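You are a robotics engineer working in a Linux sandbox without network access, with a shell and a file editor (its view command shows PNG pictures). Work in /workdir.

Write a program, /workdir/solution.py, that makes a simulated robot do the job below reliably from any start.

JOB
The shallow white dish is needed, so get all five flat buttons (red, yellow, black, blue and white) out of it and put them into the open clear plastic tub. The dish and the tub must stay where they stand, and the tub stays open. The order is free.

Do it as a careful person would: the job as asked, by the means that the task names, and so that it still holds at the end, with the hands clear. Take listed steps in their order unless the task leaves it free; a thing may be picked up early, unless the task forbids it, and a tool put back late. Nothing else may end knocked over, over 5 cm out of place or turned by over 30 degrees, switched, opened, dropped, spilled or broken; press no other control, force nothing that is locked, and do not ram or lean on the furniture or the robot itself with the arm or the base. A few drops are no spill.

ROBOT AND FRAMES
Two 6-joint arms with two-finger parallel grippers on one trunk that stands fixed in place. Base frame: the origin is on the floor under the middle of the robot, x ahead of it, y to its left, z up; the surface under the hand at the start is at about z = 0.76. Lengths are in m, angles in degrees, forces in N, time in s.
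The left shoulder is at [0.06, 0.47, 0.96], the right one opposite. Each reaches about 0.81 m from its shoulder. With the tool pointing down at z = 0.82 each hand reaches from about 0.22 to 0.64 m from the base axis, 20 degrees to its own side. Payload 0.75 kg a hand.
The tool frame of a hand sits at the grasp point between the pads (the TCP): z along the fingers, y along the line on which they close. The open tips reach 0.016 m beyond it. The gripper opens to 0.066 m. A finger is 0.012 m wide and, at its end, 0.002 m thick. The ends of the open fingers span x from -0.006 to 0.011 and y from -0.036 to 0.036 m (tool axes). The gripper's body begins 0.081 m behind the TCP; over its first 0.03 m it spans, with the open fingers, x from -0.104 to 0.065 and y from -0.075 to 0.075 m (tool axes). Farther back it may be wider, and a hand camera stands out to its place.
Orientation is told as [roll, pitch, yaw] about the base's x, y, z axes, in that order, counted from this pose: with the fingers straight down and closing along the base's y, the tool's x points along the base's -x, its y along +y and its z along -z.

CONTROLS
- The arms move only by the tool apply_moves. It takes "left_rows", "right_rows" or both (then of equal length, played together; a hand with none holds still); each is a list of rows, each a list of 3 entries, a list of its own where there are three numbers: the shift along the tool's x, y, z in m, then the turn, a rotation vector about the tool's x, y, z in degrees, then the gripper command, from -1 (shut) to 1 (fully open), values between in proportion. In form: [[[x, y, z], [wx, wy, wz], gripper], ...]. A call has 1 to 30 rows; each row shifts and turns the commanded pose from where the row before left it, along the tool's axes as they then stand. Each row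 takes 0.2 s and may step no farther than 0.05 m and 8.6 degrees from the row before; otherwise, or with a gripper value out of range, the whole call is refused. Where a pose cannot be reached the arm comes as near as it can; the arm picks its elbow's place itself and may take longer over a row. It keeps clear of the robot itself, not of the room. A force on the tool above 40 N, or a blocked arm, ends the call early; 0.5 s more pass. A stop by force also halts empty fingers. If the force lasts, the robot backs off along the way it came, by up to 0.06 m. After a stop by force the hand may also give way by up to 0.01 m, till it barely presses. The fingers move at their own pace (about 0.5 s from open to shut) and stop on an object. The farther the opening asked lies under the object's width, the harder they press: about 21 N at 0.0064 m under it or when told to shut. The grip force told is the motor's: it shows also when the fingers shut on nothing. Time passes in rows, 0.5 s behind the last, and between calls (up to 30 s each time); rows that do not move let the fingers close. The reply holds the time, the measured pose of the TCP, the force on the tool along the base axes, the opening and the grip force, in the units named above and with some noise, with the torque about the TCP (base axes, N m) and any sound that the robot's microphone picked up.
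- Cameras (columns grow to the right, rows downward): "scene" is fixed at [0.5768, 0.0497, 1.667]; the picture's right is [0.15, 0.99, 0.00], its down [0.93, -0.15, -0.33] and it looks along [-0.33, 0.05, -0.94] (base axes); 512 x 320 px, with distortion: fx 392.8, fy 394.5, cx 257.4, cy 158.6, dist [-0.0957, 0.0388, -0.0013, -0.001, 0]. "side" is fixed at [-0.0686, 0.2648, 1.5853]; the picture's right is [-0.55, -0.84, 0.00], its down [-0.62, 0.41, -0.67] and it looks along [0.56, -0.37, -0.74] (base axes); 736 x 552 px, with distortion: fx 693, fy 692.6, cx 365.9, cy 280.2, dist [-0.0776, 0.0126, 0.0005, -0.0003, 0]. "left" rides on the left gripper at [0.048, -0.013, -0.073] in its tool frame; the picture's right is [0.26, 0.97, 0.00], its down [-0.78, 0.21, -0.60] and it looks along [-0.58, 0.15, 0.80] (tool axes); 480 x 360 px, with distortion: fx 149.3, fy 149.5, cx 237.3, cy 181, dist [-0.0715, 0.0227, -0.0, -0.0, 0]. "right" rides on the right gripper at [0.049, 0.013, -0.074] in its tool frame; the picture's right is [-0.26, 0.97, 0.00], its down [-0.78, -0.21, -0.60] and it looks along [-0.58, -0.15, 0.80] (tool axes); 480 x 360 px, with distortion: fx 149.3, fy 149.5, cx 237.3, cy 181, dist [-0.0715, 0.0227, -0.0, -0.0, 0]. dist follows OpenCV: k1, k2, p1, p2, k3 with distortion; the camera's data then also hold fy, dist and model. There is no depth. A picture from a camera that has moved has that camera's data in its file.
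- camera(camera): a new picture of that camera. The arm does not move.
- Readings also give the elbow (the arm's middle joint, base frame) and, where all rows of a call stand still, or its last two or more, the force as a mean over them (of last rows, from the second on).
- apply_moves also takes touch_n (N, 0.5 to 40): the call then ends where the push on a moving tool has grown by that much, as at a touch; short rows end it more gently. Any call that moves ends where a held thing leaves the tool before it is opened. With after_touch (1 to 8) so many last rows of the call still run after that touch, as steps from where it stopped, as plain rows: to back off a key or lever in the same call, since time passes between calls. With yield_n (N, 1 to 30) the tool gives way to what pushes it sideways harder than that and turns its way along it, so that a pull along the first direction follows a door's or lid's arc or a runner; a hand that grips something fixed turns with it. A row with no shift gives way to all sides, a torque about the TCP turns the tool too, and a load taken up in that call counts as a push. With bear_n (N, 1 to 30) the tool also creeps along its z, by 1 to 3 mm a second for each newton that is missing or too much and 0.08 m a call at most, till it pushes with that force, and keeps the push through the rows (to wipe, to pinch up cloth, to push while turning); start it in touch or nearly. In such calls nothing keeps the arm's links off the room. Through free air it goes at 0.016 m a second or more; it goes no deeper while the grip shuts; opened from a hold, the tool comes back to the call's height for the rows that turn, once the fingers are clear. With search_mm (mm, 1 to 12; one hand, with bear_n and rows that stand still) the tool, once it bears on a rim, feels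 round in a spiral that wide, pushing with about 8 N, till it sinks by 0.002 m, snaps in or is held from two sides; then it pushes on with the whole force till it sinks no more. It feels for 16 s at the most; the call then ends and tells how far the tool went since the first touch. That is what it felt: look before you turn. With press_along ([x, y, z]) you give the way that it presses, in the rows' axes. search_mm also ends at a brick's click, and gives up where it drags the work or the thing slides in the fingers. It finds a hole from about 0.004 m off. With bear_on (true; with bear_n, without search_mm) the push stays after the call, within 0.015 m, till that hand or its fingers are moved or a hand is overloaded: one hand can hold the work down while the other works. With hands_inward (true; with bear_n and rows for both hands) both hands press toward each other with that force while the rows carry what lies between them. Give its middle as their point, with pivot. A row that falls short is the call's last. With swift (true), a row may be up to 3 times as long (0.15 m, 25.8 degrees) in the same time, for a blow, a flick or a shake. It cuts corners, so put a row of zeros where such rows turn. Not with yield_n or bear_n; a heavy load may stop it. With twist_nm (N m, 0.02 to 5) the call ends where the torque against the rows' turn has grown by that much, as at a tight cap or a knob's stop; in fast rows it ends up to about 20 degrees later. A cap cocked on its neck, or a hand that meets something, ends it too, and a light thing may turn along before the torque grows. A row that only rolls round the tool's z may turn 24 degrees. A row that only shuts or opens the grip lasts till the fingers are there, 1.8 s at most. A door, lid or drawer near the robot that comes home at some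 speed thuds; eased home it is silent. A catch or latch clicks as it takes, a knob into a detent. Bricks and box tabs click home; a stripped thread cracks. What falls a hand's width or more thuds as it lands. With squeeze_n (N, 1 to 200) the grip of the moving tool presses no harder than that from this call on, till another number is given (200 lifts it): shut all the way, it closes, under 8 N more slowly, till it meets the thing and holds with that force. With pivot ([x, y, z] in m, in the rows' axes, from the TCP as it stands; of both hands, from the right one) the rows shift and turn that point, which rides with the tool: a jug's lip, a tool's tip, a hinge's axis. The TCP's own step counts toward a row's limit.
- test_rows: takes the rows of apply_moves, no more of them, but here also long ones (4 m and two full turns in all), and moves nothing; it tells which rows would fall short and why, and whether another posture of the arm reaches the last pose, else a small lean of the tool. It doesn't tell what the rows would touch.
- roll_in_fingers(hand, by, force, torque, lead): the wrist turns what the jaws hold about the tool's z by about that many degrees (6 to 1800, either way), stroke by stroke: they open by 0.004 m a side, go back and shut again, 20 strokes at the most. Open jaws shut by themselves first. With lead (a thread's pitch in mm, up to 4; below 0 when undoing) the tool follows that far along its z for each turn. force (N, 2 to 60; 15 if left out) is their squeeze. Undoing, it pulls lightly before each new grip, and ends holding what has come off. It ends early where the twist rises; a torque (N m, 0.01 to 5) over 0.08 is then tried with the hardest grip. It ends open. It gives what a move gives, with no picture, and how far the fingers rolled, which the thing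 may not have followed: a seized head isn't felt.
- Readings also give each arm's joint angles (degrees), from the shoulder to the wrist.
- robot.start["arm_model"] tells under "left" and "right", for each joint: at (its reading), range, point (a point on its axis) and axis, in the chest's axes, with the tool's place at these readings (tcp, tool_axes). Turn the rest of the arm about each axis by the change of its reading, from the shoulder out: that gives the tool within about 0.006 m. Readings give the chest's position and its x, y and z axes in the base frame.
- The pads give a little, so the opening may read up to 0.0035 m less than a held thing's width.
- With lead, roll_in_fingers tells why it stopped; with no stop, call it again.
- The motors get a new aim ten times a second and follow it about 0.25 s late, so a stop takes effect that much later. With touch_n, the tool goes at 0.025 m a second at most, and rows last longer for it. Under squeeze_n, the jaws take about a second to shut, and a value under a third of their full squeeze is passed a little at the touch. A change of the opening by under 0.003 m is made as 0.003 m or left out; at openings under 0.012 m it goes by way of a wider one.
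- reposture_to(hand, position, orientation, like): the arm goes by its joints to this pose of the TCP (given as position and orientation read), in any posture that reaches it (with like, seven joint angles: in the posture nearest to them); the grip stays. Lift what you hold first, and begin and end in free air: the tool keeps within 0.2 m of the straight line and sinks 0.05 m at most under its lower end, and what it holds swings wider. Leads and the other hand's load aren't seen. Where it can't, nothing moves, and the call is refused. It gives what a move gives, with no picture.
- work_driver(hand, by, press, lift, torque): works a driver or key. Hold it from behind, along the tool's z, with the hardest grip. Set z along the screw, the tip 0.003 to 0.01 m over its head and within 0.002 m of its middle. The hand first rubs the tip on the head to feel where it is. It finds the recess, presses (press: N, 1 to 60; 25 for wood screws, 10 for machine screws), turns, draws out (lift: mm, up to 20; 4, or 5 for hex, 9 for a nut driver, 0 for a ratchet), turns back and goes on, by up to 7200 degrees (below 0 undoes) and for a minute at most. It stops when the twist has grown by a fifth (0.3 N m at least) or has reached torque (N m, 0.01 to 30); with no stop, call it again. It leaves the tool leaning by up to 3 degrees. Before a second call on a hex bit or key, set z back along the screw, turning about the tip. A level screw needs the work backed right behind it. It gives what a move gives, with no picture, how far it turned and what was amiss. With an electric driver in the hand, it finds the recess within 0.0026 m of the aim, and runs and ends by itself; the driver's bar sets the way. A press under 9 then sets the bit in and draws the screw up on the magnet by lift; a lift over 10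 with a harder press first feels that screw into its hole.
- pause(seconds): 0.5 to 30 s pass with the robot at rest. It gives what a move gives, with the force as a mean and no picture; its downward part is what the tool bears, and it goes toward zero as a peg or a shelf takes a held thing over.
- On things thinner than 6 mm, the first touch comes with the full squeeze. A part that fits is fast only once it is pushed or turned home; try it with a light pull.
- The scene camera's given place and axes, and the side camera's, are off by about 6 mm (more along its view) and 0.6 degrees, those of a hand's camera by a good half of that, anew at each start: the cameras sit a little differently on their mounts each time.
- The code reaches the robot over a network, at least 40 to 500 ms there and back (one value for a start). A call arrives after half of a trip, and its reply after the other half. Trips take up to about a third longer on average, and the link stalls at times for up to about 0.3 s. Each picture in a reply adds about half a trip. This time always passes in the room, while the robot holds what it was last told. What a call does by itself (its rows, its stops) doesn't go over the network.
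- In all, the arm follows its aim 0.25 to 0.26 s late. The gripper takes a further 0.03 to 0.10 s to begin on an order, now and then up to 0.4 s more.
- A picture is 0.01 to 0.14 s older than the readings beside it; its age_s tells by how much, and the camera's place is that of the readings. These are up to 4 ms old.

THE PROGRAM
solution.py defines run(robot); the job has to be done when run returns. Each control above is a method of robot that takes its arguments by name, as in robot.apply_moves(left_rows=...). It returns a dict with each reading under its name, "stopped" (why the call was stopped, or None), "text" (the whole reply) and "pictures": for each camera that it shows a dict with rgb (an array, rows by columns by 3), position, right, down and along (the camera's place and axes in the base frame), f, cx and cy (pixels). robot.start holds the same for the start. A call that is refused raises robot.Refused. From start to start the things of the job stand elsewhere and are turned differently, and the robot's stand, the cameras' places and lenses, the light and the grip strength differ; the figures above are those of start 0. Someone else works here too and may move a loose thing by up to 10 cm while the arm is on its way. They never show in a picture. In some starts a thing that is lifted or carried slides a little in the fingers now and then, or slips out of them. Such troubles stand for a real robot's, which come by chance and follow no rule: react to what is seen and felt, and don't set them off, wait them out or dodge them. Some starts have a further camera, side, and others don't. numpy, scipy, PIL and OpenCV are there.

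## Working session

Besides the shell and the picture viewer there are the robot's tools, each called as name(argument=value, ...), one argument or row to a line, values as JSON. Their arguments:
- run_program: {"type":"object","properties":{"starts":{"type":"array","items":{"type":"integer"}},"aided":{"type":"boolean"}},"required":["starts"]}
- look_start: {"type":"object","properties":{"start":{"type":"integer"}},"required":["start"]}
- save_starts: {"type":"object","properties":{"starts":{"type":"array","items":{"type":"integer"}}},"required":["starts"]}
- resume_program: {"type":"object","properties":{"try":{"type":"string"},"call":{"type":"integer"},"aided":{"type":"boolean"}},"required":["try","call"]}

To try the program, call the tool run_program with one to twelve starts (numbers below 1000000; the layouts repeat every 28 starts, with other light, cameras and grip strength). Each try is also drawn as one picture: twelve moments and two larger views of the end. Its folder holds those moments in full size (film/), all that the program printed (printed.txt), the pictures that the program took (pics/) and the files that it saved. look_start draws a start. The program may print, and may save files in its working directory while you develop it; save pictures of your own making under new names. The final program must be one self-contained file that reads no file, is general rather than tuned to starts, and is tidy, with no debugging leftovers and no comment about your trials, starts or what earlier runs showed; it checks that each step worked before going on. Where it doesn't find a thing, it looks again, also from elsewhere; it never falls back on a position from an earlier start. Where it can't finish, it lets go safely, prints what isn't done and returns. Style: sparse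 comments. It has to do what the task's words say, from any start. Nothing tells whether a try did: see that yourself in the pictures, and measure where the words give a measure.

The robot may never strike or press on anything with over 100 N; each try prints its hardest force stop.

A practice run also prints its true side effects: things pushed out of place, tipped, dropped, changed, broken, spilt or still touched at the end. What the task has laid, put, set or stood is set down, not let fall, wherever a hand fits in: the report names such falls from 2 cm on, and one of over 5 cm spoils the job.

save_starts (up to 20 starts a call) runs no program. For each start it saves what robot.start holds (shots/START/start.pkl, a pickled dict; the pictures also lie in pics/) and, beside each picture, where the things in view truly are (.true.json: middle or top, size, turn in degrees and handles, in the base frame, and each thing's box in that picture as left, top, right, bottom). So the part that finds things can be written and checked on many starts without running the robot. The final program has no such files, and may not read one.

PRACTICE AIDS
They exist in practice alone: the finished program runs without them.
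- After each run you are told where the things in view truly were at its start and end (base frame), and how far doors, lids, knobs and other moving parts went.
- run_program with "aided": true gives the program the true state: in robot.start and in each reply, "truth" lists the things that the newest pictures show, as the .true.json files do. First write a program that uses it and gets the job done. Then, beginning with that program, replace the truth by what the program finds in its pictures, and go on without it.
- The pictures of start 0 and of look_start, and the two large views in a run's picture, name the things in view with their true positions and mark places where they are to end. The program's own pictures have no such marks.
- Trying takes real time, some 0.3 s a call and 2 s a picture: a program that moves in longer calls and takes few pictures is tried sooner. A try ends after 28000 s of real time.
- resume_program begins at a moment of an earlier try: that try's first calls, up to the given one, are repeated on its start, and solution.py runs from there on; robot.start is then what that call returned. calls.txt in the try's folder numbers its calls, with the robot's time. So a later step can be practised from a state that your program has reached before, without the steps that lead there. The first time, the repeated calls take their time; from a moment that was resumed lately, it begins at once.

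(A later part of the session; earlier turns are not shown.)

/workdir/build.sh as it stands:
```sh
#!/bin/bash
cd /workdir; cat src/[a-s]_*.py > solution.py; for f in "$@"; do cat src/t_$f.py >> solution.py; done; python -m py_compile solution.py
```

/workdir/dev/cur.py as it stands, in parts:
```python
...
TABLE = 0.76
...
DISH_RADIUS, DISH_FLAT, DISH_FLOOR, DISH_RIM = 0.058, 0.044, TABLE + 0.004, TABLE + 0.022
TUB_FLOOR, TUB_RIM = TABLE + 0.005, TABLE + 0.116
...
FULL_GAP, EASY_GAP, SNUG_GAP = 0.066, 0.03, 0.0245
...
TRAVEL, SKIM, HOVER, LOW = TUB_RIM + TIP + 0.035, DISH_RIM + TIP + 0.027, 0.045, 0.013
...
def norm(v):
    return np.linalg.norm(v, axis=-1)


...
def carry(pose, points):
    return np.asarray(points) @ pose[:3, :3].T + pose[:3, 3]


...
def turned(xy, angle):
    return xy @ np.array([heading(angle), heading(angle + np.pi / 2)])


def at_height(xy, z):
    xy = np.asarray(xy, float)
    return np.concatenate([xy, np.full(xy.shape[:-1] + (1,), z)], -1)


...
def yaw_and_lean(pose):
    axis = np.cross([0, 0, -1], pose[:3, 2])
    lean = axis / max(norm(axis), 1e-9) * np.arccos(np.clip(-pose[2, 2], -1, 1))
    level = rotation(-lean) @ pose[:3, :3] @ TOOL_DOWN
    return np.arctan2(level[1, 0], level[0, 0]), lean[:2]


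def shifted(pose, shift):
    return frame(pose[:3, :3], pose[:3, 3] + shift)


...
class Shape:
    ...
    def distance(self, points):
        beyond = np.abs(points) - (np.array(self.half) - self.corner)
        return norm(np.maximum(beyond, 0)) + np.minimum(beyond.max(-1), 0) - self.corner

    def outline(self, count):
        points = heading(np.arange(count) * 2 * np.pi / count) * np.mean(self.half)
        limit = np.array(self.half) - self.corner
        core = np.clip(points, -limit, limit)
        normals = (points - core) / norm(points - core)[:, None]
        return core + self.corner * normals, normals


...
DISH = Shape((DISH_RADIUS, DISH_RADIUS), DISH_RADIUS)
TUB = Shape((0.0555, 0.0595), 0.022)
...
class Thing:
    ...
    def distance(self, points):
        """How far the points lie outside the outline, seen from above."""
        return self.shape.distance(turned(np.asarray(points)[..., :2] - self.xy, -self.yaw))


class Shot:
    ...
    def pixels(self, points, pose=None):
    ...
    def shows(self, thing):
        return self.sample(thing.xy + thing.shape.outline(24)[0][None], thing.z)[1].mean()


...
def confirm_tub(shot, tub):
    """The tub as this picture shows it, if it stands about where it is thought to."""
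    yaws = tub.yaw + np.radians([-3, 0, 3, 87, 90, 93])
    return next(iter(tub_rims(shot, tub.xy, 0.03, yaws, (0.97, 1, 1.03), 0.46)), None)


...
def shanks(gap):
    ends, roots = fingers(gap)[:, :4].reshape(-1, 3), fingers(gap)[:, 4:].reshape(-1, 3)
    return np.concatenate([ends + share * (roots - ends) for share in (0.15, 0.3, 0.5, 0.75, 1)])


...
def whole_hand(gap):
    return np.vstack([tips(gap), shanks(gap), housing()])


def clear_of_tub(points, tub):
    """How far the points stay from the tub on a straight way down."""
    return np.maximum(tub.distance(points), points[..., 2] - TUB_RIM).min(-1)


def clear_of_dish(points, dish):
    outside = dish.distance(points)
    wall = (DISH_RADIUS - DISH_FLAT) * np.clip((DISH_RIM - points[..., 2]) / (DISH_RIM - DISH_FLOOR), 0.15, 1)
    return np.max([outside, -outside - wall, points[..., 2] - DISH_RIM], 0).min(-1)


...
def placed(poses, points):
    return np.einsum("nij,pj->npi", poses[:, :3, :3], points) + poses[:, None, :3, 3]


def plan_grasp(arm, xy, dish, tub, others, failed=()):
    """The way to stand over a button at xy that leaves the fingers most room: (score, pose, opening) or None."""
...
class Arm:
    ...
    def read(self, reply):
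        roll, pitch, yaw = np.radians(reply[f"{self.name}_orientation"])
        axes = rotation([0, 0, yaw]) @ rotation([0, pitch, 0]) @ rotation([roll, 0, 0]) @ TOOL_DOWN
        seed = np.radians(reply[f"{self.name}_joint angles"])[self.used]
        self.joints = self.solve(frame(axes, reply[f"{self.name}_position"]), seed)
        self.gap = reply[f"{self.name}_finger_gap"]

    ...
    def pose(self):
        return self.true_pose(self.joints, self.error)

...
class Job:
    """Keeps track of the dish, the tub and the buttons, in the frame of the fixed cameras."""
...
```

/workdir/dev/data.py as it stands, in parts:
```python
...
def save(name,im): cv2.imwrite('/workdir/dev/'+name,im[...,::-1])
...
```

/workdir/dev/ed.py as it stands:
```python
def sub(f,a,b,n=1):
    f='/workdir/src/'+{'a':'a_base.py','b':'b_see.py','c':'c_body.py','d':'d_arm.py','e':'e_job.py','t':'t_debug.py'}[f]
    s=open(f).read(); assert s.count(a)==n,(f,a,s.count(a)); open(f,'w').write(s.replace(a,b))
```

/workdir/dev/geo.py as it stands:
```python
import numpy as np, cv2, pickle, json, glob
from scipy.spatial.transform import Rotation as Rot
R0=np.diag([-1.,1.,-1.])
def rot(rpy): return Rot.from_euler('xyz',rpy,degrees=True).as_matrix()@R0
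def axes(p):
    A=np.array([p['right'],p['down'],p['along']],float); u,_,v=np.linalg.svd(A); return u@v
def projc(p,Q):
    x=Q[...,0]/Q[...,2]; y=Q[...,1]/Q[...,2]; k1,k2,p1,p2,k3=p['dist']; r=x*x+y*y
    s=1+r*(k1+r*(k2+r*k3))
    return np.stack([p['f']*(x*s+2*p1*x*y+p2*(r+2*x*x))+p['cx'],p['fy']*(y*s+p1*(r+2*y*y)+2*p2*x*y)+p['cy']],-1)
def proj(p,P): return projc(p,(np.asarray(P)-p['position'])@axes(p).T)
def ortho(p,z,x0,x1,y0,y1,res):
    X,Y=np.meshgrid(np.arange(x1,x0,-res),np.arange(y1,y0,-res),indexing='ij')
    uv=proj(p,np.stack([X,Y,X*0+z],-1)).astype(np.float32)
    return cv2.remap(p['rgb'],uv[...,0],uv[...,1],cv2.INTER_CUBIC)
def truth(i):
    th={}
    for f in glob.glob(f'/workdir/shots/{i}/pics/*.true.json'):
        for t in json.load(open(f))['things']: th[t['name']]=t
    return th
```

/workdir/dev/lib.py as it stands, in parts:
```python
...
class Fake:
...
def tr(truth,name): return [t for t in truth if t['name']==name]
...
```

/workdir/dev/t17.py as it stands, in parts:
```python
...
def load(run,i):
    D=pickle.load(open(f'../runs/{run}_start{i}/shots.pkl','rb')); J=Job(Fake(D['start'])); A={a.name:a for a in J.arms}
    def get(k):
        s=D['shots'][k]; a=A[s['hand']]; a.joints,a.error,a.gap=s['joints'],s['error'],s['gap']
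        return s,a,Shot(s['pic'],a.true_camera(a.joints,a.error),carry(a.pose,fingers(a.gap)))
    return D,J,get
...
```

```bash
cd /workdir; cat src/e_*.py; cat src/t_debug.py; cat dev/t36.py dev/t37.py
```

```text
class Job:
    """Keeps track of the dish, the tub and the buttons, in the frame of the fixed cameras."""

    def __init__(self, robot):
        self.robot = robot
        self.arms = []
        self.arms += [Arm(robot, name, self.arms) for name in ("right", "left")]
        self.cameras = [name for name in ("scene", "side") if name in robot.start["pictures"]]
        self.dish = self.tub = self.overview = None
        self.lying, self.done, self.unfound, self.dismissed = {}, set(), set(), []
        self.poor_views = set()
        self.failed = {(arm, colour): [] for arm in self.arms for colour in COLOURS}

    def missing(self):
        held = {arm.load.colour for arm in self.arms if arm.holds()}
        return set(COLOURS) - self.done - set(self.lying) - held

    def in_dish(self, xy):
        return ground(xy, self.dish) > TABLE

    def in_tub(self, xy):
        return self.tub.distance(xy) < -0.012

    def park(self, working=None):
        for arm in self.arms:
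            goal = tool_pose([0.28, 0.40 * arm.side, 1.0], 0)
            for _ in range(3):
                if arm is working or norm(arm.position - goal[:3, 3]) < 0.04 or arm.travel(goal):
                    break

    def view(self, arm, xy, roll=0.0):
        self.park(arm)
        pose = tool_pose(at_height(xy, TRAVEL), arm.bearing(xy) + roll)
        return arm.travel(arm.within_reach(pose), None if arm.holds() else EASY_GAP)

    def nearest_arm(self, xy):
        return min(self.arms, key=lambda arm: norm(xy - arm.shoulder[:2]) + arm.holds())

    def fixed_shots(self):
        for camera in self.cameras:
            picture = self.robot.camera(camera=camera)["pictures"][camera]
            yield Shot(picture, camera_pose(picture))

    def hand_shots(self):
        for xy in SWEEP:
            arm = self.nearest_arm(xy)
            self.view(arm, xy)
            yield arm.shot()

    def survey(self):
        """Find the dish and the tub afresh."""
        self.park()
        dish = tub = None
        for shot in chain(self.fixed_shots(), self.hand_shots()):
            if not dish:
                dish, self.overview = find_dish(shot, *WORKSPACE), shot
            tub = tub or (dish and find_tub(shot, *WORKSPACE, dish))
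            if tub:
                self.follow(dish)
                self.tub = tub
                return True
        return False

    def check_tub(self, shot, view, slack=np.inf):
        """The tub as the shot shows it, or None after a new survey. A view that missed an unmoved tub is let off."""
        known, tub = self.tub, confirm_tub(shot, self.tub)
        if tub and norm(tub.xy - known.xy) < slack:
            return tub
        if view in self.poor_views:
            return known
        if self.survey() and norm(self.tub.xy - known.xy) < 0.012:
            self.poor_views.add(view)
        return None

    def follow(self, dish):
        for button in self.lying.values():
            if self.in_dish(button.xy):
                button.xy = button.xy + dish.xy - self.dish.xy
        self.dish = dish

    def recognise(self, found):
        """The surest button of each colour. One that glare bleaches on the table is known by its place."""
        for button in found:
            known = min(self.lying.values(), key=lambda old: old.distance(button.xy), default=None)
            if (button.colour in ("white", "black") and button.score > LIKELY and known
                    and known.distance(button.xy) < 0.025
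                    and not any(self.in_dish(xy) or self.in_tub(xy) for xy in (known.xy, button.xy))):
                button.colour = known.colour
        return {button.colour: button for button in found}

    def look(self, arm, centre, half=0.06):
        """Note what the hand's camera shows round the centre; returns the buttons outside the tub."""
        shot, high, tub = arm.shot(), arm.position[2] > TUB_RIM, None
        if self.in_dish(centre):
            dish = high and find_dish(shot, self.dish.xy, 0.12)
            if dish:
                arm.sight(shot, dish)
                self.follow(dish)
            centre = self.dish.xy
        elif high and self.tub.distance(centre) < 0.03:
            tub = confirm_tub(shot, self.tub)
            if tub:
                arm.sight(shot, tub)
                self.tub = tub
        seen, matches = {}, len(arm.matches)
        for colour, button in self.recognise(find_buttons(shot, centre, half, self.dish)).items():
            before = self.lying.get(colour)
            if self.in_tub(button.xy):
                if tub and not (before and self.in_dish(before.xy)):
                    self.done.add(colour)
                    self.lying.pop(colour, None)
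            elif self.in_dish(button.xy) or colour in self.missing() or (before and before.distance(button.xy) < 0.06):
                self.lying[colour] = seen[colour] = button
                if shot.shows(button) > 0.95:
                    arm.sight(shot, button)
                    if before and before.sighting[:1] == (arm,):
                        arm.compare(before.sighting, button.sighting)
        if arm.anchor and len(arm.matches) > matches:
            self.refit(arm)
        return seen

    def refit(self, arm):
        arm.calibrate()
        for thing in (self.dish, *self.lying.values()):
            if thing.sighting[:1] == (arm,):
                thing.xy = arm.locate(thing.sighting, arm.error)

    def dismiss(self, colour):
        if colour in self.lying:
            self.dismissed.append(self.lying.pop(colour))

    def take_hints(self, shot, centre, half, colours, least=0.0):
        """Note buttons seen from afar. Where a hand has looked in vain, only a clear sighting counts again."""
        for button in find_buttons(shot, centre, half, self.dish):
            visits = sum(old.distance(button.xy) < 0.003 for old in self.dismissed)
            if (button.colour in colours and button.score > least and not self.in_tub(button.xy)
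                    and visits < (4 if button.score > SURE else 1)):
                self.lying[button.colour] = button

    def search(self):
        """Look for the buttons that aren't accounted for, until one turns up."""
        self.park()
        missing = self.missing()
        for shot in self.fixed_shots():
            self.take_hints(shot, *WORKSPACE, missing)
            if self.missing() != missing:
                return
        for roll in (0, 1.4):
            for xy in (self.dish.xy, self.tub.xy, *SWEEP):
                arm = self.nearest_arm(xy)
                self.view(arm, xy, -roll * arm.side)
                self.look(arm, xy, 0.1)
                self.take_hints(arm.shot(), xy, 0.2, self.missing(), SURE)
                if self.missing() != missing:
                    return
        self.unfound = missing

    def calibrate(self, arm, colour, twist):
        """Look at the same things from several sides to learn how the hand and its camera truly lie."""
        xy, surveyed, views = self.lying[colour].xy, (self.dish.xy, self.tub.xy), []
        xy = self.dish.xy if self.in_dish(xy) else xy
        for roll, aside in ((twist, 0), (-1.1, 0.03), (1.1, -0.03), (twist, 0)):
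            self.view(arm, xy + aside * heading(arm.bearing(xy) + np.pi / 2), roll)
            views.append({c: button.xy for c, button in self.look(arm, xy, 0.07).items()})
            if not views[0]:
                break
        if not any(colour in seen for seen in views):
            self.dismiss(colour)
        drift = [norm(place - views[-1][c]) for c, place in views[0].items() if c in views[-1]]
        if not drift or np.median(drift) > 0.004 or len(arm.matches) < 2:
            arm.matches.clear()
            return False
        arm.calibrate()
        for place in sorted(surveyed, key=lambda place: norm(place - arm.shoulder[:2])):
            if not any(thing.sighting[:1] == (arm,) for thing in (self.dish, self.tub)):
                self.view(arm, place)
                self.look(arm, place)
        sightings = self.dish.sighting, self.tub.sighting
        if not self.survey():
            return False
        for sighting, place, thing in zip(sightings, surveyed, (self.dish, self.tub)):
            if sighting[:1] == (arm,) and norm(thing.xy - place) < 0.005:
                arm.anchor = sighting, thing.xy
                self.refit(arm)
                return True
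        return False

    def plan(self, arm, colour):
        others = [button for button in self.lying.values() if button.colour != colour]
        return plan_grasp(arm, self.lying[colour].xy, self.dish, self.tub, others, self.failed[arm, colour])

    def line_up(self, arm, colour):
        """Come down over the button look by look; returns the pose to grasp it in, or None."""
        height, unseen = None, 0
        for _ in range(9):
            plan = self.plan(arm, colour)
            if plan is None:
                return None
            _, pose, opening = plan
            aimed, xy = lined_up(arm.pose, pose), self.lying[colour].xy
            if height == LOW and aimed and opening == arm.opening and norm(pose[:2, 3] - arm.position[:2]) < 0.003:
                return pose
            if height is None:
                height = TRAVEL - pose[2, 3]
            else:
                height = LOW if aimed and height <= HOVER else HOVER
            if not arm.travel(shifted(pose, [0, 0, height]), opening, self.tub):
                return None
            doubtful = height > HOVER and self.lying[colour].score < SURE
            unseen = 0 if colour in self.look(arm, xy) else unseen + 1 + doubtful
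            if unseen > 1 or colour not in self.lying:
                self.dismiss(colour)
                return None
            if height <= HOVER and self.lying[colour].distance(xy) > 0.004:
                return None
            if height == HOVER and not self.check_tub(next(self.fixed_shots()), (arm, "past the arm"), 0.012):
                return None
        return None

    def topple(self, arm):
        """Tip over a button that the fingers have caught on edge, so that it lies flat once they open."""
        raised = shifted(arm.pose, [0, 0, 0.015])
        tipped = [raised @ frame(rotation([angle, 0, 0]), 0) for angle in np.radians([-22, 22])]
        rooms = [clear_of_tub(carry(pose, housing()), self.tub) + 0.02 * arm.reaches(pose) for pose in tipped]
        arm.move(raised, tipped[np.argmax(rooms)], step=0.005)

    def pick(self, arm, colour):
        """True once the hand holds the button clear of the ground."""
        pose = self.line_up(arm, colour)
        if pose is None:
            return False
        for thing in (self.dish, *self.lying.values()):
            thing.sighting = ()
        arm.load, opening = self.lying[colour], arm.opening
        if not arm.touch_down(pose):
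            arm.lift(SKIM)
            return False
        touch = arm.joints, arm.gap, ground(arm.load.xy, self.dish)
        arm.grip(0)
        if arm.holds():
            arm.lift(SKIM)
        elif 0.001 < arm.gap < 0.006:
            self.topple(arm)
        if not arm.holds():
            arm.grip(opening)
            arm.lift(SKIM)
            return False
        del self.lying[colour]
        self.done.discard(colour)
        arm.touches.append(touch)
        arm.calibrate()
        return True

    def deliver(self, arm):
        """Let the held button go deep inside the tub and see that it has stayed there."""
        tub = None
        for _ in range(4):
            pose, fall = plan_release(arm, self.tub)
            above = arm.within_reach(at_level(pose, TRAVEL))
            if fall > WORST_FALL:
                return
            if tub and lined_up(arm.pose, above):
                break
            tub = arm.travel(above) and arm.holds() and self.check_tub(arm.shot(), (arm, "from the hand"))
            if not tub:
                return
            change = tub.distance(self.tub.xy + turned(TUB.outline(16)[0], self.tub.yaw))
            self.tub = tub
            if np.abs(change).max() < 0.002:
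                break
        else:
            return
        released = arm.move(above, pose, step=0.015) and arm.holds()
        place = arm.position[:2]
        if released:
            arm.grip(EASY_GAP)
        arm.lift(TRAVEL)
        if not arm.holds():
            self.look(arm, tub.xy)
            if released and (self.tub is not tub or self.survey()) and self.in_tub(place):
                self.done.add(arm.load.colour)

    def handover_spot(self):
        """A bare spot of the table that both hands reach well, or None."""
        places = grid(np.array([0.33, 0.0]), (0.16, 0.2), 0.002)
        room = np.min([bare_table(self.overview, places, self.dish),
                       *(thing.distance(places) for thing in (self.dish, *self.lying.values()))], 0)
        stretch = np.max([norm(places - arm.shoulder[:2]) for arm in self.arms], 0)
        score = (2 + np.minimum(room / 0.05, 1) + np.minimum(self.tub.distance(places) / 0.11, 1)
                 - 8 * np.maximum(stretch - REACH + 0.015, 0) - 0.5 * stretch)
        score[(room < 0.022) | (self.tub.distance(places) < 0.045)] = 0
        spots = []
        for i, j in peaks(score, 15, 0)[:5]:
            plans = [plan_grasp(arm, places[i, j], self.dish, self.tub, self.lying.values()) for arm in self.arms]
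            if all(plans):
                spots.append((score[i, j] + min(plan[0] for plan in plans), places[i, j]))
        return max(spots, key=lambda spot: spot[0])[1] if spots else None

    def set_down(self, arm, xy):
        plan = None if xy is None else plan_grasp(arm, xy, self.dish, self.tub, self.lying.values())
        if plan is None or not arm.travel(shifted(plan[1], [0, 0, LOW]), tub=self.tub):
            return
        if arm.holds() and arm.touch_down(plan[1]) and arm.holds():
            arm.grip(EASY_GAP)
            self.lying[arm.load.colour] = Thing(BUTTON, xy, ground(xy, self.dish), score=1, colour=arm.load.colour)
        arm.lift(SKIM)
        if not arm.holds():
            self.look(arm, xy)

    def delivers(self, arm):
        falls = {each: plan_release(each, self.tub)[1] for each in self.arms}
        return falls[arm] <= max(GOOD_FALL, min(falls.values()))

    def choose(self):
        """The arm and the button to go on with; buttons on the table come first."""
        scores = {}
        for arm in self.arms:
            direct = self.delivers(arm)
            for colour, button in self.lying.items():
                plan = self.plan(arm, colour)
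                if plan:
                    bonus = direct * (0.25 if self.in_dish(button.xy) else 2)
                    scores[arm, colour] = plan[0] + bonus - 0.4 * len(self.failed[arm, colour])
        return max(scores, key=scores.get, default=None)

    def step(self):
        """Take one button one stage further; False when there is nothing left to try."""
        arm = next((arm for arm in self.arms if arm.holds()), None)
        if arm is None:
            if not self.lying and not self.missing():
                self.take_hints(self.overview, self.dish.xy, DISH_FLAT, COLOURS, LIKELY)
            missing = self.missing()
            if missing and (not self.lying or missing != self.unfound):
                self.search()
            choice = self.choose()
            if choice is None:
                return self.missing() != missing
            arm, colour = choice
            failed = self.failed[arm, colour]
            self.park(arm)
            ready = arm.anchor or self.calibrate(arm, colour, 0.5 * np.sin(2 * len(failed)))
            if not (ready and colour in self.lying and self.pick(arm, colour)):
                failed.append(yaw_and_lean(arm.pose)[0])
                return True
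            for each in self.arms:
                self.failed[each, colour].clear()
        self.park(arm)
        if self.delivers(arm):
            self.deliver(arm)
        else:
            self.set_down(arm, self.handover_spot())
        return True

    def finish(self):
        for arm in self.arms:
            if arm.holds():
                self.park(arm)
                self.set_down(arm, arm.load.xy)
            if arm.opening == 0:
                arm.grip(EASY_GAP)
        self.park()
        left = [colour for colour in COLOURS if colour not in self.done or colour in self.lying]
        print(f"Not done: no {', '.join(left)} button confirmed in the tub." if left else "All buttons are in the tub.")

    def run(self):
        most, idle = 0, 0
        while idle < 12:
            try:
                if not (self.survey() and self.step()):
                    break
            except self.robot.Refused as refusal:
                print(f"A move was refused: {refusal}")
            most, idle = (len(self.done), 0) if len(self.done) > most else (most, idle + 1)
        self.finish()


def run(robot):
    Job(robot).run()


import pickle, time
_T0 = time.time()
_LOG = open("log.txt", "w"); _SHOTS = []; _T = {}
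def _p(*a): print(*a, file=_LOG, flush=True)
def _f(v, k=1000): return np.round(np.asarray(v, float) * k, 1).tolist()
def _wrap(cls, name, show):
    fn = getattr(cls, name)
    def inner(self, *a, **k):
        r = fn(self, *a, **k)
        text = show(self, r, *a, **k)
        if text != '' or name == 'look': _p(f"[{_T.get('t', 0):.0f} c{_T.get('n', 0)}] {name}", text)
        return r
    setattr(cls, name, inner)
_SEEN = {}
def _watch(T):
    for t in T or []:
        if t['name'] in ('button dish', 'plastic tub'):
            c = np.array(t['centre'])
            if t['name'] not in _SEEN or norm(c - _SEEN[t['name']]) > 0.0018:
                _SEEN[t['name']] = c; _p(f"[{_T.get('t', 0):.0f} c{_T.get('n', 0)}] ==== TRUE", t['name'], _f(c), t['yaw'], t['tilt'])
class _Robot:
    def __init__(s, r): s.r = r; s.start = r.start; s.Refused = r.Refused; _watch(r.start.get('truth'))
    def apply_moves(s, **k):
        o = s.r.apply_moves(**k); _T['t'] = o['time']; _T['n'] = _T.get('n', 0) + 1; _T['o'] = o; [_p(f"[{_T['t']:.0f} c{_T['n']}] ==== SHORT", v) for q, v in o.items() if 'out of reach' in q]; return o
    def camera(s, **k):
        o = s.r.camera(**k); _T['n'] = _T.get('n', 0) + 1; _T['pic'] = o['pictures'][k['camera']]; _T['truth'] = o.get('truth'); _watch(_T['truth']); return o
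_wrap(Arm, "move", lambda a, r, *g, **k: f"{a.name[0]} to {_f(g[-1][:3, 3])} yaw {np.degrees(yaw_and_lean(g[-1])[0]):.0f} lean {np.degrees(norm(yaw_and_lean(g[-1])[1])):.0f} err {_f(a.position - g[-1][:3, 3])} rot {_f(turn_of(a.pose[:3, :3] @ g[-1][:3, :3].T), 57.3)} gap {a.gap * 1000:.1f} F {_T['o'][a.name + '_force']} {'' if r else '==== FAIL'} {(_T['o']['stopped'] or '')[:70]}")
_wrap(Arm, "play", lambda a, r, g: f"{len(g)} z {_f(a.position)}" if len(g) == 1 else '')
_wrap(Arm, "grip", lambda a, r, *g, **k: f"{a.name[0]} gap {a.gap * 1000:.1f} at {_f(a.position)} {_T['o'][a.name + '_grasp_force']} F {_T['o'][a.name + '_force']} {_T['o']['stopped'] or ''}")
_wrap(Arm, "calibrate", lambda a, r: f"{a.name[0]} n{len(a.matches)} j {_f(a.error[:6], 57.3)} s {_f(a.error[6:12])} {_f(a.error[12:], 57.3)} rms {np.sqrt(np.mean([(a.locate(x, a.error) - a.locate(y, a.error)) ** 2 for x, y in a.matches])) * 1000:.2f}")
def _shot(a, r):
    _SHOTS.append(dict(hand=a.name, joints=a.joints, gap=a.gap, error=a.error, pic=_T['pic'], truth=_T['truth'], n=_T['n'])); return len(_SHOTS) - 1
_wrap(Arm, "shot", _shot)
_wrap(Job, "check_tub", lambda j, r, s, v, *a: f"{v[1]} {_f(r.xy)} {r.score:.2f} {r.scale:.3f} {'==== BLIND' if r is j.tub else ''}" if r else "==== NOTUB")
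_wrap(Job, "look", lambda j, r, *a, **k: " ".join(f"{c}{_f(b.xy)}{b.score:.2f}" for c, b in r.items()))
_wrap(Job, "survey", lambda j, r: f"{r} dish {j.dish and _f(j.dish.xy)} tub {j.tub and _f(j.tub.xy)} {j.tub and round(j.tub.score, 2)} cpu {time.process_time():.0f} wall {time.time() - _T0:.0f}")
for _n in ("pick", "deliver", "set_down", "calibrate"):
    _wrap(Job, _n, lambda j, r, a, *b: f"==== {a.name} {b} -> {r} tub {_f(j.tub.xy)} {j.tub.score:.2f} {j.tub.scale:.3f} done {sorted(j.done)} lying {sorted(j.lying)} holds {a.holds()}")
_wrap(Job, "search", lambda j, r: f"==== lying {[(c, _f(b.xy)) for c, b in j.lying.items()]} done {sorted(j.done)}")
_wrap(Job, "dismiss", lambda j, r, c: f"==== {c}")
_wrap(Arm, "touch_down", lambda a, r, g: f"==== {r} lean {np.degrees(norm(yaw_and_lean(g)[1])):.0f} gap {a.gap * 1000:.0f} at {_f(a.position - g[:3, 3])} F {_T['o'][a.name + '_force']}")
_run = run
def run(robot):
    try:
        _run(_Robot(robot))
    finally:
        pickle.dump(dict(start=robot.start, shots=_SHOTS), open("shots.pkl", "wb"))
from lib import *
import cur,re
src=open('cur.py').read()
D=pickle.load(open('../runs/028_start182/shots.pkl','rb')); st=D['start']
def variant(*subs):
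    s=src
    for a,b in subs: assert a in s,a; s=s.replace(a,b)
    ns={}; exec(s,ns); return ns
for name,ns in (('now',variant()),('lean45',variant(('np.arange(-30, 31, 5)','np.arange(-45, 46, 5)')))):
    J=ns['Job'](Fake(st)); T=ns['Thing']; dish=T(ns['DISH'],np.array([.435,.14]),DISH_RIM); tub=T(ns['TUB'],np.array([.416,-.081]),TUB_RIM,np.radians(164))
    for d in (-0.004,0.0,0.005,0.010,0.015,0.025):
        xy=tub.xy+turned(np.array([.0555+d,-.03]),tub.yaw); out=''
        for a in J.arms:
            p=ns['plan_grasp'](a,xy,dish,tub,[])
            out+=f" {a.name[0]}:"+(f"{p[0]:.1f} yaw{np.degrees(yaw_and_lean(p[1])[0]):.0f} lean{np.degrees(norm(yaw_and_lean(p[1])[1])):.0f} clear{ns['clear_of_tub'](carry(p[1],whole_hand(p[2])),tub)*1000:.0f}" if p else 'none')
        print(name,d,out)
from t17 import *
from PIL import Image, ImageDraw
ims=[]
for run,i in [('028',182),('028',193),('028',187),('026',165)]:
    D,J,get=load(run,i); best=None
    for k,s in enumerate(D['shots']):
        T=tr(s['truth'],'plastic tub')
        if not T or s['hand']!='right': continue
        s,a,shot=get(k); c=np.array(T[0]['centre'][:2])+a.error[6:8]
        if a.position[2]<0.91 or not 0.07<norm(shot.pose[:2,3]-c)<0.2: continue
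        tub=confirm_tub(shot,Thing(TUB,c,TUB_RIM,np.radians(T[0]['yaw'])))
        if tub and shot.shows(tub)>0.9 and (not best or tub.score>best[0].score): best=tub,shot,s
    if not best: continue
    tub,shot,s=best; pts,nor=TUB.outline(60); Z=3
    im=Image.fromarray(np.uint8(255*(s['pic']['rgb']/255)**0.7)).resize((480*Z,360*Z),Image.BICUBIC); dr=ImageDraw.Draw(im); allp=[]
    for inset,z,col in ((0,TUB_RIM,'red'),(0.0,TABLE+.004,'yellow'),(0.010,TABLE+.004,'lime')):
        P=(shot.pixels(at_height(tub.xy+turned(pts-inset*nor,tub.yaw),z))+.5)*Z; allp+=list(P)
        for x,y in P: dr.ellipse((x-1.2,y-1.2,x+1.2,y+1.2),fill=col)
    lo,hi=np.min(allp,0)-25,np.max(allp,0)+25; ims.append(im.crop((*lo,*hi)).resize((400,int(400*(hi-lo)[1]/(hi-lo)[0]))))
o=Image.new('RGB',(400*len(ims),max(a.height for a in ims)))
for k,a in enumerate(ims): o.paste(a,(400*k,0))
o.save('v.png'); print(o.size)
```

```bash
cd /workdir; ./build.sh; cd dev; cat t17.py | head -40; cat lib.py; cat ed.py; cat summ.sh; ls ../runs | tail -30
```

```text
from lib import *
import sys
def load(run,i):
    D=pickle.load(open(f'../runs/{run}_start{i}/shots.pkl','rb')); J=Job(Fake(D['start'])); A={a.name:a for a in J.arms}
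    def get(k):
        s=D['shots'][k]; a=A[s['hand']]; a.joints,a.error,a.gap=s['joints'],s['error'],s['gap']
        return s,a,Shot(s['pic'],a.true_camera(a.joints,a.error),carry(a.pose,fingers(a.gap)))
    return D,J,get
def tubs(shot,centre):
    out=[]
    for tub in match(shot, TUB, TUB_RIM, centre, .12, 0.002, np.radians(np.arange(0, 180, 5)), (1,), 0.3)[:3]:
        m=tub.score; c=sharpen(shot,tub); sh=float(shot.shows(tub)); r,_,b=shot.tone(tub,(.5,.7,.85))
        out.append((tub,f"{np.round(tub.xy*1000)} m{m:.2f} c{c:.2f} sh{sh:.2f} ->{m*c/max(sh,.7):.2f} sc{tub.scale:.3f} b-r{b-r:.2f}"))
    return out
if __name__=='__main__':
    ims=[]
    for i,ks in((45,(25,26,15)),(5,None)):
        D,J,get=load('013',i)
        if ks is None: ks=[k for k,s in enumerate(D['shots']) if s['n'] in(250,254,194)]
        for k in ks:
            s,a,shot=get(k); T=tubs(shot,a.position[:2]); print(i,k,s['n'],[t[1] for t in T[:2]])
            im=s['pic']['rgb'].copy()
            if T:
                t=T[0][0]
                for p in shot.pixels(at_height(t.xy+t.scale*turned(TUB.outline(40)[0],t.yaw),t.z)): cv2.circle(im,tuple(np.int32(p)),1,(0,255,0))
            ims.append(label(im,(i,k)))
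    save('v.png',tile(ims,3))
import sys,glob,os
src=''.join(open(f).read() for f in sorted(glob.glob('/workdir/src/[a-s]_*.py')))
open('/workdir/dev/cur.py','w').write(src)
from cur import *
from data import *
np.set_printoptions(suppress=True,precision=2,linewidth=190)
class Fake:
    def __init__(s,start): s.start=start
def tr(truth,name): return [t for t in truth if t['name']==name]
def hidden(a,joints,gap):
    pose=a.true_pose(joints,a.error); out=[]
    for s in(-1,1):
        out.append(carry(pose,[[x*w,s*(gap/2+y),z] for z,w,t in((TIP,.006,.002),(-.05,.024,.028)) for x in(-1,1) for y in(0,t)]))
    return out
def sub(f,a,b,n=1):
    f='/workdir/src/'+{'a':'a_base.py','b':'b_see.py','c':'c_body.py','d':'d_arm.py','e':'e_job.py','t':'t_debug.py'}[f]
    s=open(f).read(); assert s.count(a)==n,(f,a,s.count(a)); open(f,'w').write(s.replace(a,b))
#!/bin/bash
# usage: summ.sh RUN  (one line of events per start)
for d in /workdir/runs/$1_start*; do echo -n "${d##*start}: "; grep '====' $d/log.txt | sed -E -e 's/.*touch_down ==== (.).* lean ([0-9]+) gap.* at \[(.*), (.*), (.*)\] F.*/\1\2:\5/' -e 's/.*pick ==== (.).*-> True.*/P\1/; s/.*pick ==== (.)[a-z]* \(.([a-z]*).*-> False.*/MISS\1-\2/' -e 's/.*deliver ==== .*holds False/D/; s/.*deliver ==== .*/NODELIVER/; s/.*set_down ==== .*holds False/S/; s/.*set_down.*/NOSET/' -e 's/.*calibrate ==== (.).*-> True.*/c\1/; s/.*calibrate ====.*/NOCAL/; s/.*search ====.*/search/; s/.*dismiss ==== (.*)/DISMISS-\1/' -e 's/.*==== (BLIND|NOTUB|SHORT).*/\1/' -e 's/.*TRUE button dish \[([-0-9]*).0, ([-0-9]*).0.*/dish(\1,\2)/; s/.*TRUE plastic tub \[([-0-9]*).0, ([-0-9]*).0.*/tub(\1,\2)/; s/.*FAIL.*left the tool.*/SLIP/; s/.*FAIL.*stopped.*/STOP/; s/.*FAIL.*/HELD/' | tr '\n' ' '; echo; done
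025_start153
025_start155
025_start156
025_start157
025_start158
025_start160
025_start161
026_start146
026_start148
026_start156
026_start158
026_start162
026_start164
026_start165
026_start170
026_start174
026_start177
027_start162
028_start169
028_start178
028_start182
028_start184
028_start185
028_start187
028_start190
028_start191
028_start193
028_start195
028_start198
028_start202
```

```bash
cd /workdir/dev; cat > t37.py <<'E'
from t17 import *
from PIL import Image, ImageDraw
ims=[]
for run,i in [('028',182),('028',193),('028',187),('026',165),('028',169),('028',178),('028',190),('028',195)]:
    D,J,get=load(run,i); best=None
    for k,s in enumerate(D['shots']):
        T=tr(s['truth'],'plastic tub')
        if not T: continue
        s,a,shot=get(k); c=np.array(T[0]['centre'][:2])
        d=norm(shot.pose[:2,3]-c)
        if not 0.06<d<0.25: continue
        tub=confirm_tub(shot,Thing(TUB,c,TUB_RIM,np.radians(T[0]['yaw'])))
        if tub:
            q=tub.score*float(shot.shows(tub))+2*min(d,.14)
            if not best or q>best[3]: best=tub,shot,s,q
    if not best: continue
    tub,shot,s,q=best; pts,nor=TUB.outline(40); Z=4
    print(run,i,q,tub.score,tub.scale,shot.pose[:3,3],tub.xy)
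    im=Image.fromarray(np.uint8(255*(s['pic']['rgb']/255)**0.7)).resize((480*Z,360*Z),Image.BICUBIC); dr=ImageDraw.Draw(im); allp=[]
    for inset,z,col in ((0,TUB_RIM,'red'),(0.0,TABLE+.002,'yellow'),(0.010,TABLE+.002,'lime')):
        P=(shot.pixels(at_height(tub.xy+turned(pts-inset*nor,tub.yaw),z))+.5)*Z; allp+=list(P)
        for x,y in P: dr.ellipse((x-1.2,y-1.2,x+1.2,y+1.2),fill=col)
    lo,hi=np.min(allp,0)-25,np.max(allp,0)+25; ims.append(im.crop((*lo,*hi)).resize((500,int(500*(hi-lo)[1]/(hi-lo)[0]))))
ims=ims[:3]
o=Image.new('RGB',(500*len(ims),max(a.height for a in ims)))
for k,a in enumerate(ims): o.paste(a,(500*k,0))
o.save('v.png'); print(o.size)
E
python t37.py
```

```text
028 182 0.6948564415826136 0.6222846438283928 0.9761388992727545 [0.29 0.07 0.97] [ 0.42 -0.07]
028 178 0.6826771825785224 0.7781347876965239 0.966143684870205 [ 0.35 -0.19  1.  ] [ 0.4  -0.16]
(1000, 525)
```

View /workdir/dev/v.png

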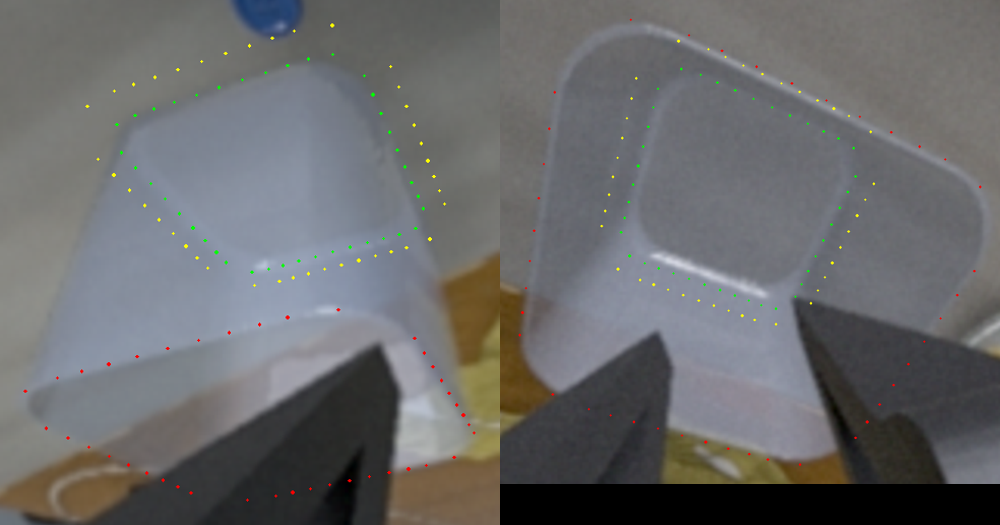

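```bash
cd /workdir; rm -rf src_v5; cp -r src src_v5; cd dev; cat data.py | head -40; cat t8.py | head -40; nproc
```

```text
import pickle,glob,re,numpy as np,cv2
def logs():
    out={}
    for f in sorted(glob.glob('/workdir/runs/00[68]_start*/log.pkl')):
        i=int(re.search(r'start(\d+)',f).group(1)); out[i]=pickle.load(open(f,'rb'))
    return dict(sorted(out.items()))
def tile(ims,n):
    h=max(i.shape[0] for i in ims); w=max(i.shape[1] for i in ims)
    out=np.zeros((h*((len(ims)+n-1)//n),w*n,3),np.uint8)
    for k,i in enumerate(ims):
        if i.ndim==2: i=np.dstack([i]*3)
        out[k//n*h:k//n*h+i.shape[0],k%n*w:k%n*w+i.shape[1]]=i
    return out
def save(name,im): cv2.imwrite('/workdir/dev/'+name,im[...,::-1])
def label(im,t):
    im=np.ascontiguousarray(im).copy(); cv2.putText(im,str(t),(3,14),0,.45,(255,0,0),1); return im
from lib import *
import geo,time
ang=np.radians(-90+72*np.arange(5)); L=logs(); ims=[]
for i in range(28):
    st=pickle.load(open(f'../shots/{i}/start.pkl','rb')); J=Job(Fake(st)); T=geo.truth(i)
    J.dish=dish=Thing(DISH,np.array(T['button dish']['centre'][:2]),DISH_RIM); J.tub=tub=Thing(TUB,np.array(T['plastic tub']['centre'][:2]),TUB_RIM,np.radians(T['plastic tub']['yaw']))
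    msg=f"{i} {dish.xy} {tub.xy} falls "+' '.join(f"{plan_release(a,tub)[1]*1000:.0f}" for a in J.arms); t0=time.time()
    J.lying={c:Thing(BUTTON,dish.xy+.0232*heading(x),.766,colour=c) for c,x in zip(COLOURS,ang)}
    while J.lying:
        ch=J.choose()
        if ch is None: msg+=' none'; break
        p=J.plan(*ch); msg+=f" {ch[0].name[0]}{p[0]:.1f}/{np.degrees(norm(yaw_and_lean(p[1])[1])):.0f}/{p[2]*1000:.0f}"; del J.lying[ch[1]]
    t1=time.time()
    p=L[i]['log'][0]['pic'] if i in L else None
    if p is None:
        import cur
        old=cur.bare_table; cur.bare_table=lambda s,pl,d: np.minimum(pl[...,0]-.265,.51-pl[...,0])
    else: J.overview=Shot(p,camera_pose(p))
    xy=J.handover_spot()
    if p is None: cur.bare_table=old
    if xy is not None:
        msg+=f" | {'' if p else '~'}spot {np.round(xy*1000)} tub {tub.distance(xy)*1000:.0f} dish {dish.distance(xy)*1000:.0f} "
        for a in J.arms:
            q=plan_grasp(a,xy,dish,tub,[]); msg+=f" {a.name[0]}{q[0]:.1f}/{np.degrees(norm(yaw_and_lean(q[1])[1])):.0f}/{clear_of_tub(carry(q[1],whole_hand(q[2])),tub)*1000:.0f}"
    print(msg,f"{t1-t0:.1f}s {time.time()-t1:.1f}s")
2
```

```bash
cd /workdir/dev; cat > e6.py <<'E'
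from ed import sub
sub('a','TUB_FLOOR, TUB_RIM = TABLE + 0.005, TABLE + 0.116\n','TUB_FLOOR, TUB_RIM, TUB_TAPER = TABLE + 0.005, TABLE + 0.116, 0.13\n')
sub('c','''def clear_of_tub(points, tub):
    """How far the points stay from the tub on a straight way down."""
    return np.maximum(tub.distance(points), points[..., 2] - TUB_RIM).min(-1)
''','''def clear_of_tub(points, tub, taper=0.0):
    """How far the points stay from the tub on a straight way down or, given its taper, where they are."""
    above = points[..., 2] - TUB_RIM
    return np.maximum(tub.distance(points) - taper * above, above).min(-1)


def over(pose, height, tub):
    """The pose raised by that height, and set back till the hand passes the tub's overhanging rim."""
    lacking = max(0.012 - clear_of_tub(carry(pose, whole_hand(FULL_GAP / 2)), tub), 0) * (height > LOW)
    away = pose[:2, 3] - tub.xy
    return shifted(pose, [*(lacking * away / norm(away)), height])
''')
sub('c','''    by_tub = clear_of_tub(hands, tub)
''','''    by_tub, blocked = clear_of_tub(hands, tub), clear_of_tub(hands, tub, TUB_TAPER) < 0.006
''')
sub('c','''        scores = (room.min(0) + 0.3 * room.mean(0) - costs - 100 * (by_tub < 0.006)
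                  + 0.15 * (begun and opening == arm.opening))
''','''        scores = room.min(0) + 0.3 * room.mean(0) - costs - 100 * blocked + 0.15 * (begun and opening == arm.opening)
''')
E
python e6.py
cat > t38.py <<'E'
from lib import *
import geo,sys
src=open('cur.py').read()
def variant(*subs):
    s=src
    for a,b in subs: assert a in s,a; s=s.replace(a,b)
    ns={}; exec(s,ns); return ns
V={'old':variant(('TABLE + 0.116, 0.13','TABLE + 0.116, 0.0')),'taper':variant(),'t35':variant(('np.arange(-30, 31, 5)','np.arange(-35, 36, 5)'))}
res={}
for i in range(int(sys.argv[1]),28,4):
    st=pickle.load(open(f'../shots/{i}/start.pkl','rb')); T=geo.truth(i)
    for name,ns in V.items():
        J=ns['Job'](Fake(st)); Th=ns['Thing']
        dish=Th(ns['DISH'],np.array(T['button dish']['centre'][:2]),DISH_RIM); tub=Th(ns['TUB'],np.array(T['plastic tub']['centre'][:2]),TUB_RIM,np.radians(T['plastic tub']['yaw']))
        pts,nor=TUB.outline(7)
        for d in (0,0.006,0.014):
            for xy in tub.xy+turned(pts+d*nor,tub.yaw):
                if dish.distance(xy)<0.005: continue
                ok=any(ns['plan_grasp'](a,xy,dish,tub,[]) for a in J.arms)
                res.setdefault((name,d),[]).append(ok)
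for k,v in res.items(): print(k,np.mean(v).round(2),len(v))
E
time (python t38.py 0 & python t38.py 1 > b.txt; wait; cat b.txt)
```

```text
('old', 0) 0.0 49
('old', 0.006) 0.0 49
('old', 0.014) 0.24 49
('taper', 0) 0.0 49
('taper', 0.006) 0.88 49
('taper', 0.014) 0.94 49
('t35', 0) 0.24 49
('t35', 0.006) 0.92 49
('t35', 0.014) 0.98 49
('old', 0) 0.0 49
('old', 0.006) 0.0 49
('old', 0.014) 0.2 49
('taper', 0) 0.0 49
('taper', 0.006) 0.82 49
('taper', 0.014) 0.9 49
('t35', 0) 0.2 49
('t35', 0.006) 0.9 49
('t35', 0.014) 0.9 49
real	1m44.114s
user	3m19.306s
sys	0m3.055s
```

```bash
cd /workdir/dev; cat > e7.py <<'E'
from ed import sub
sub('a','TABLE + 0.116, 0.13\n','TABLE + 0.116, 0.085\n')
sub('c','''    by_tub, blocked = clear_of_tub(hands, tub), clear_of_tub(hands, tub, TUB_TAPER) < 0.006
''','''    by_tub = clear_of_tub(hands, tub, TUB_TAPER)
    costs += 450 * np.maximum(0.006 - by_tub, 0)
''')
sub('c','''costs - 100 * blocked + 0.15''','''costs + 0.15''')
sub('c','np.arange(-30, 31, 5)','np.arange(-35, 36, 5)')
sub('c','''        room += [clear_of_dish(np.hstack([ends, placed(trials, shanks(opening))]), dish) / 0.005,
                 by_tub / 0.02, by_robot / 0.015]
''','''        room += [clear_of_dish(placed(trials, whole_hand(opening)), dish) / 0.005, by_tub / 0.02, by_robot / 0.015]
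''')
E
python e7.py
cat > t38.py <<'E'
from lib import *
import geo,sys,time
res={}
for i in range(int(sys.argv[1]),28,4):
    st=pickle.load(open(f'../shots/{i}/start.pkl','rb')); T=geo.truth(i)
    J=Job(Fake(st))
    dish=Thing(DISH,np.array(T['button dish']['centre'][:2]),DISH_RIM); tub=Thing(TUB,np.array(T['plastic tub']['centre'][:2]),TUB_RIM,np.radians(T['plastic tub']['yaw']))
    pts,nor=TUB.outline(7)
    for d in (-0.003,0,0.003,0.006,0.014):
        for xy in tub.xy+turned(pts+d*nor,tub.yaw):
            if dish.distance(xy)<0.005: continue
            t0=time.time(); P=[p for p in (plan_grasp(a,xy,dish,tub,[]) for a in J.arms) if p]
            if P:
                p=max(P,key=lambda p:p[0]); h=carry(p[1],whole_hand(.033)); o=carry(over(p[1],HOVER,tub),whole_hand(.033))
                res.setdefault(d,[]).append([1,p[0],np.degrees(norm(yaw_and_lean(p[1])[1])),1000*clear_of_tub(h,tub,TUB_TAPER),1000*clear_of_tub(o,tub),1000*clear_of_tub(h+[0,0,LOW],tub,TUB_TAPER),time.time()-t0])
            else: res.setdefault(d,[]).append([0]+[np.nan]*6)
for k,v in res.items(): print(k,np.nanmean(v,0).round(2),np.nanmin(v,0).round(1))
E
time (python t38.py 0 & python t38.py 1 > b.txt; wait; cat b.txt)
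```

```text
-0.003 [ 0.92 -3.8  27.56 -0.59 10.54 -1.66  0.44] [ 0.  -5.9 25.  -4.7  8.8 -5.8  0.3]
0 [ 0.96 -2.59 27.87  2.01 10.82  0.91  0.44] [ 0.  -5.8 25.  -4.4  8.3 -5.5  0.2]
0.003 [ 0.98 -1.72 29.58  4.1  11.12  3.32  0.43] [ 0.  -5.4 25.  -3.4  8.7 -4.5  0.2]
0.006 [ 1.   -0.95 30.1   6.57 11.35  5.71  0.43] [ 1.  -5.9 25.  -4.   9.4 -5.1  0.2]
0.014 [ 1.   -0.32 26.02  8.35 11.76 12.61  0.43] [ 1.  -2.3 25.   3.2 10.3  2.3  0.2]
-0.003 [ 0.86 -3.9  27.14 -0.85 10.75 -1.95  0.42] [ 0.  -5.6 20.  -3.8  8.3 -4.9  0.4]
0 [ 0.88 -2.68 27.33  1.72 11.13  0.63  0.43] [ 0.  -4.8 20.  -2.6  8.9 -3.7  0.3]
0.003 [ 0.9  -1.8  28.75  3.79 11.3   3.01  0.42] [ 0.  -4.7 20.  -1.6  8.8 -2.7  0.4]
0.006 [ 0.9  -0.8  30.34  6.72 11.5   5.78  0.42] [ 0.  -3.1 30.   1.4  9.4  0.3  0.3]
0.014 [ 0.92 -0.39 25.89  8.21 11.79 12.42  0.42] [ 0.  -4.2 25.  -0.6 10.4 -1.7  0.3]
real	1m46.282s
user	3m16.294s
sys	0m9.270s
```

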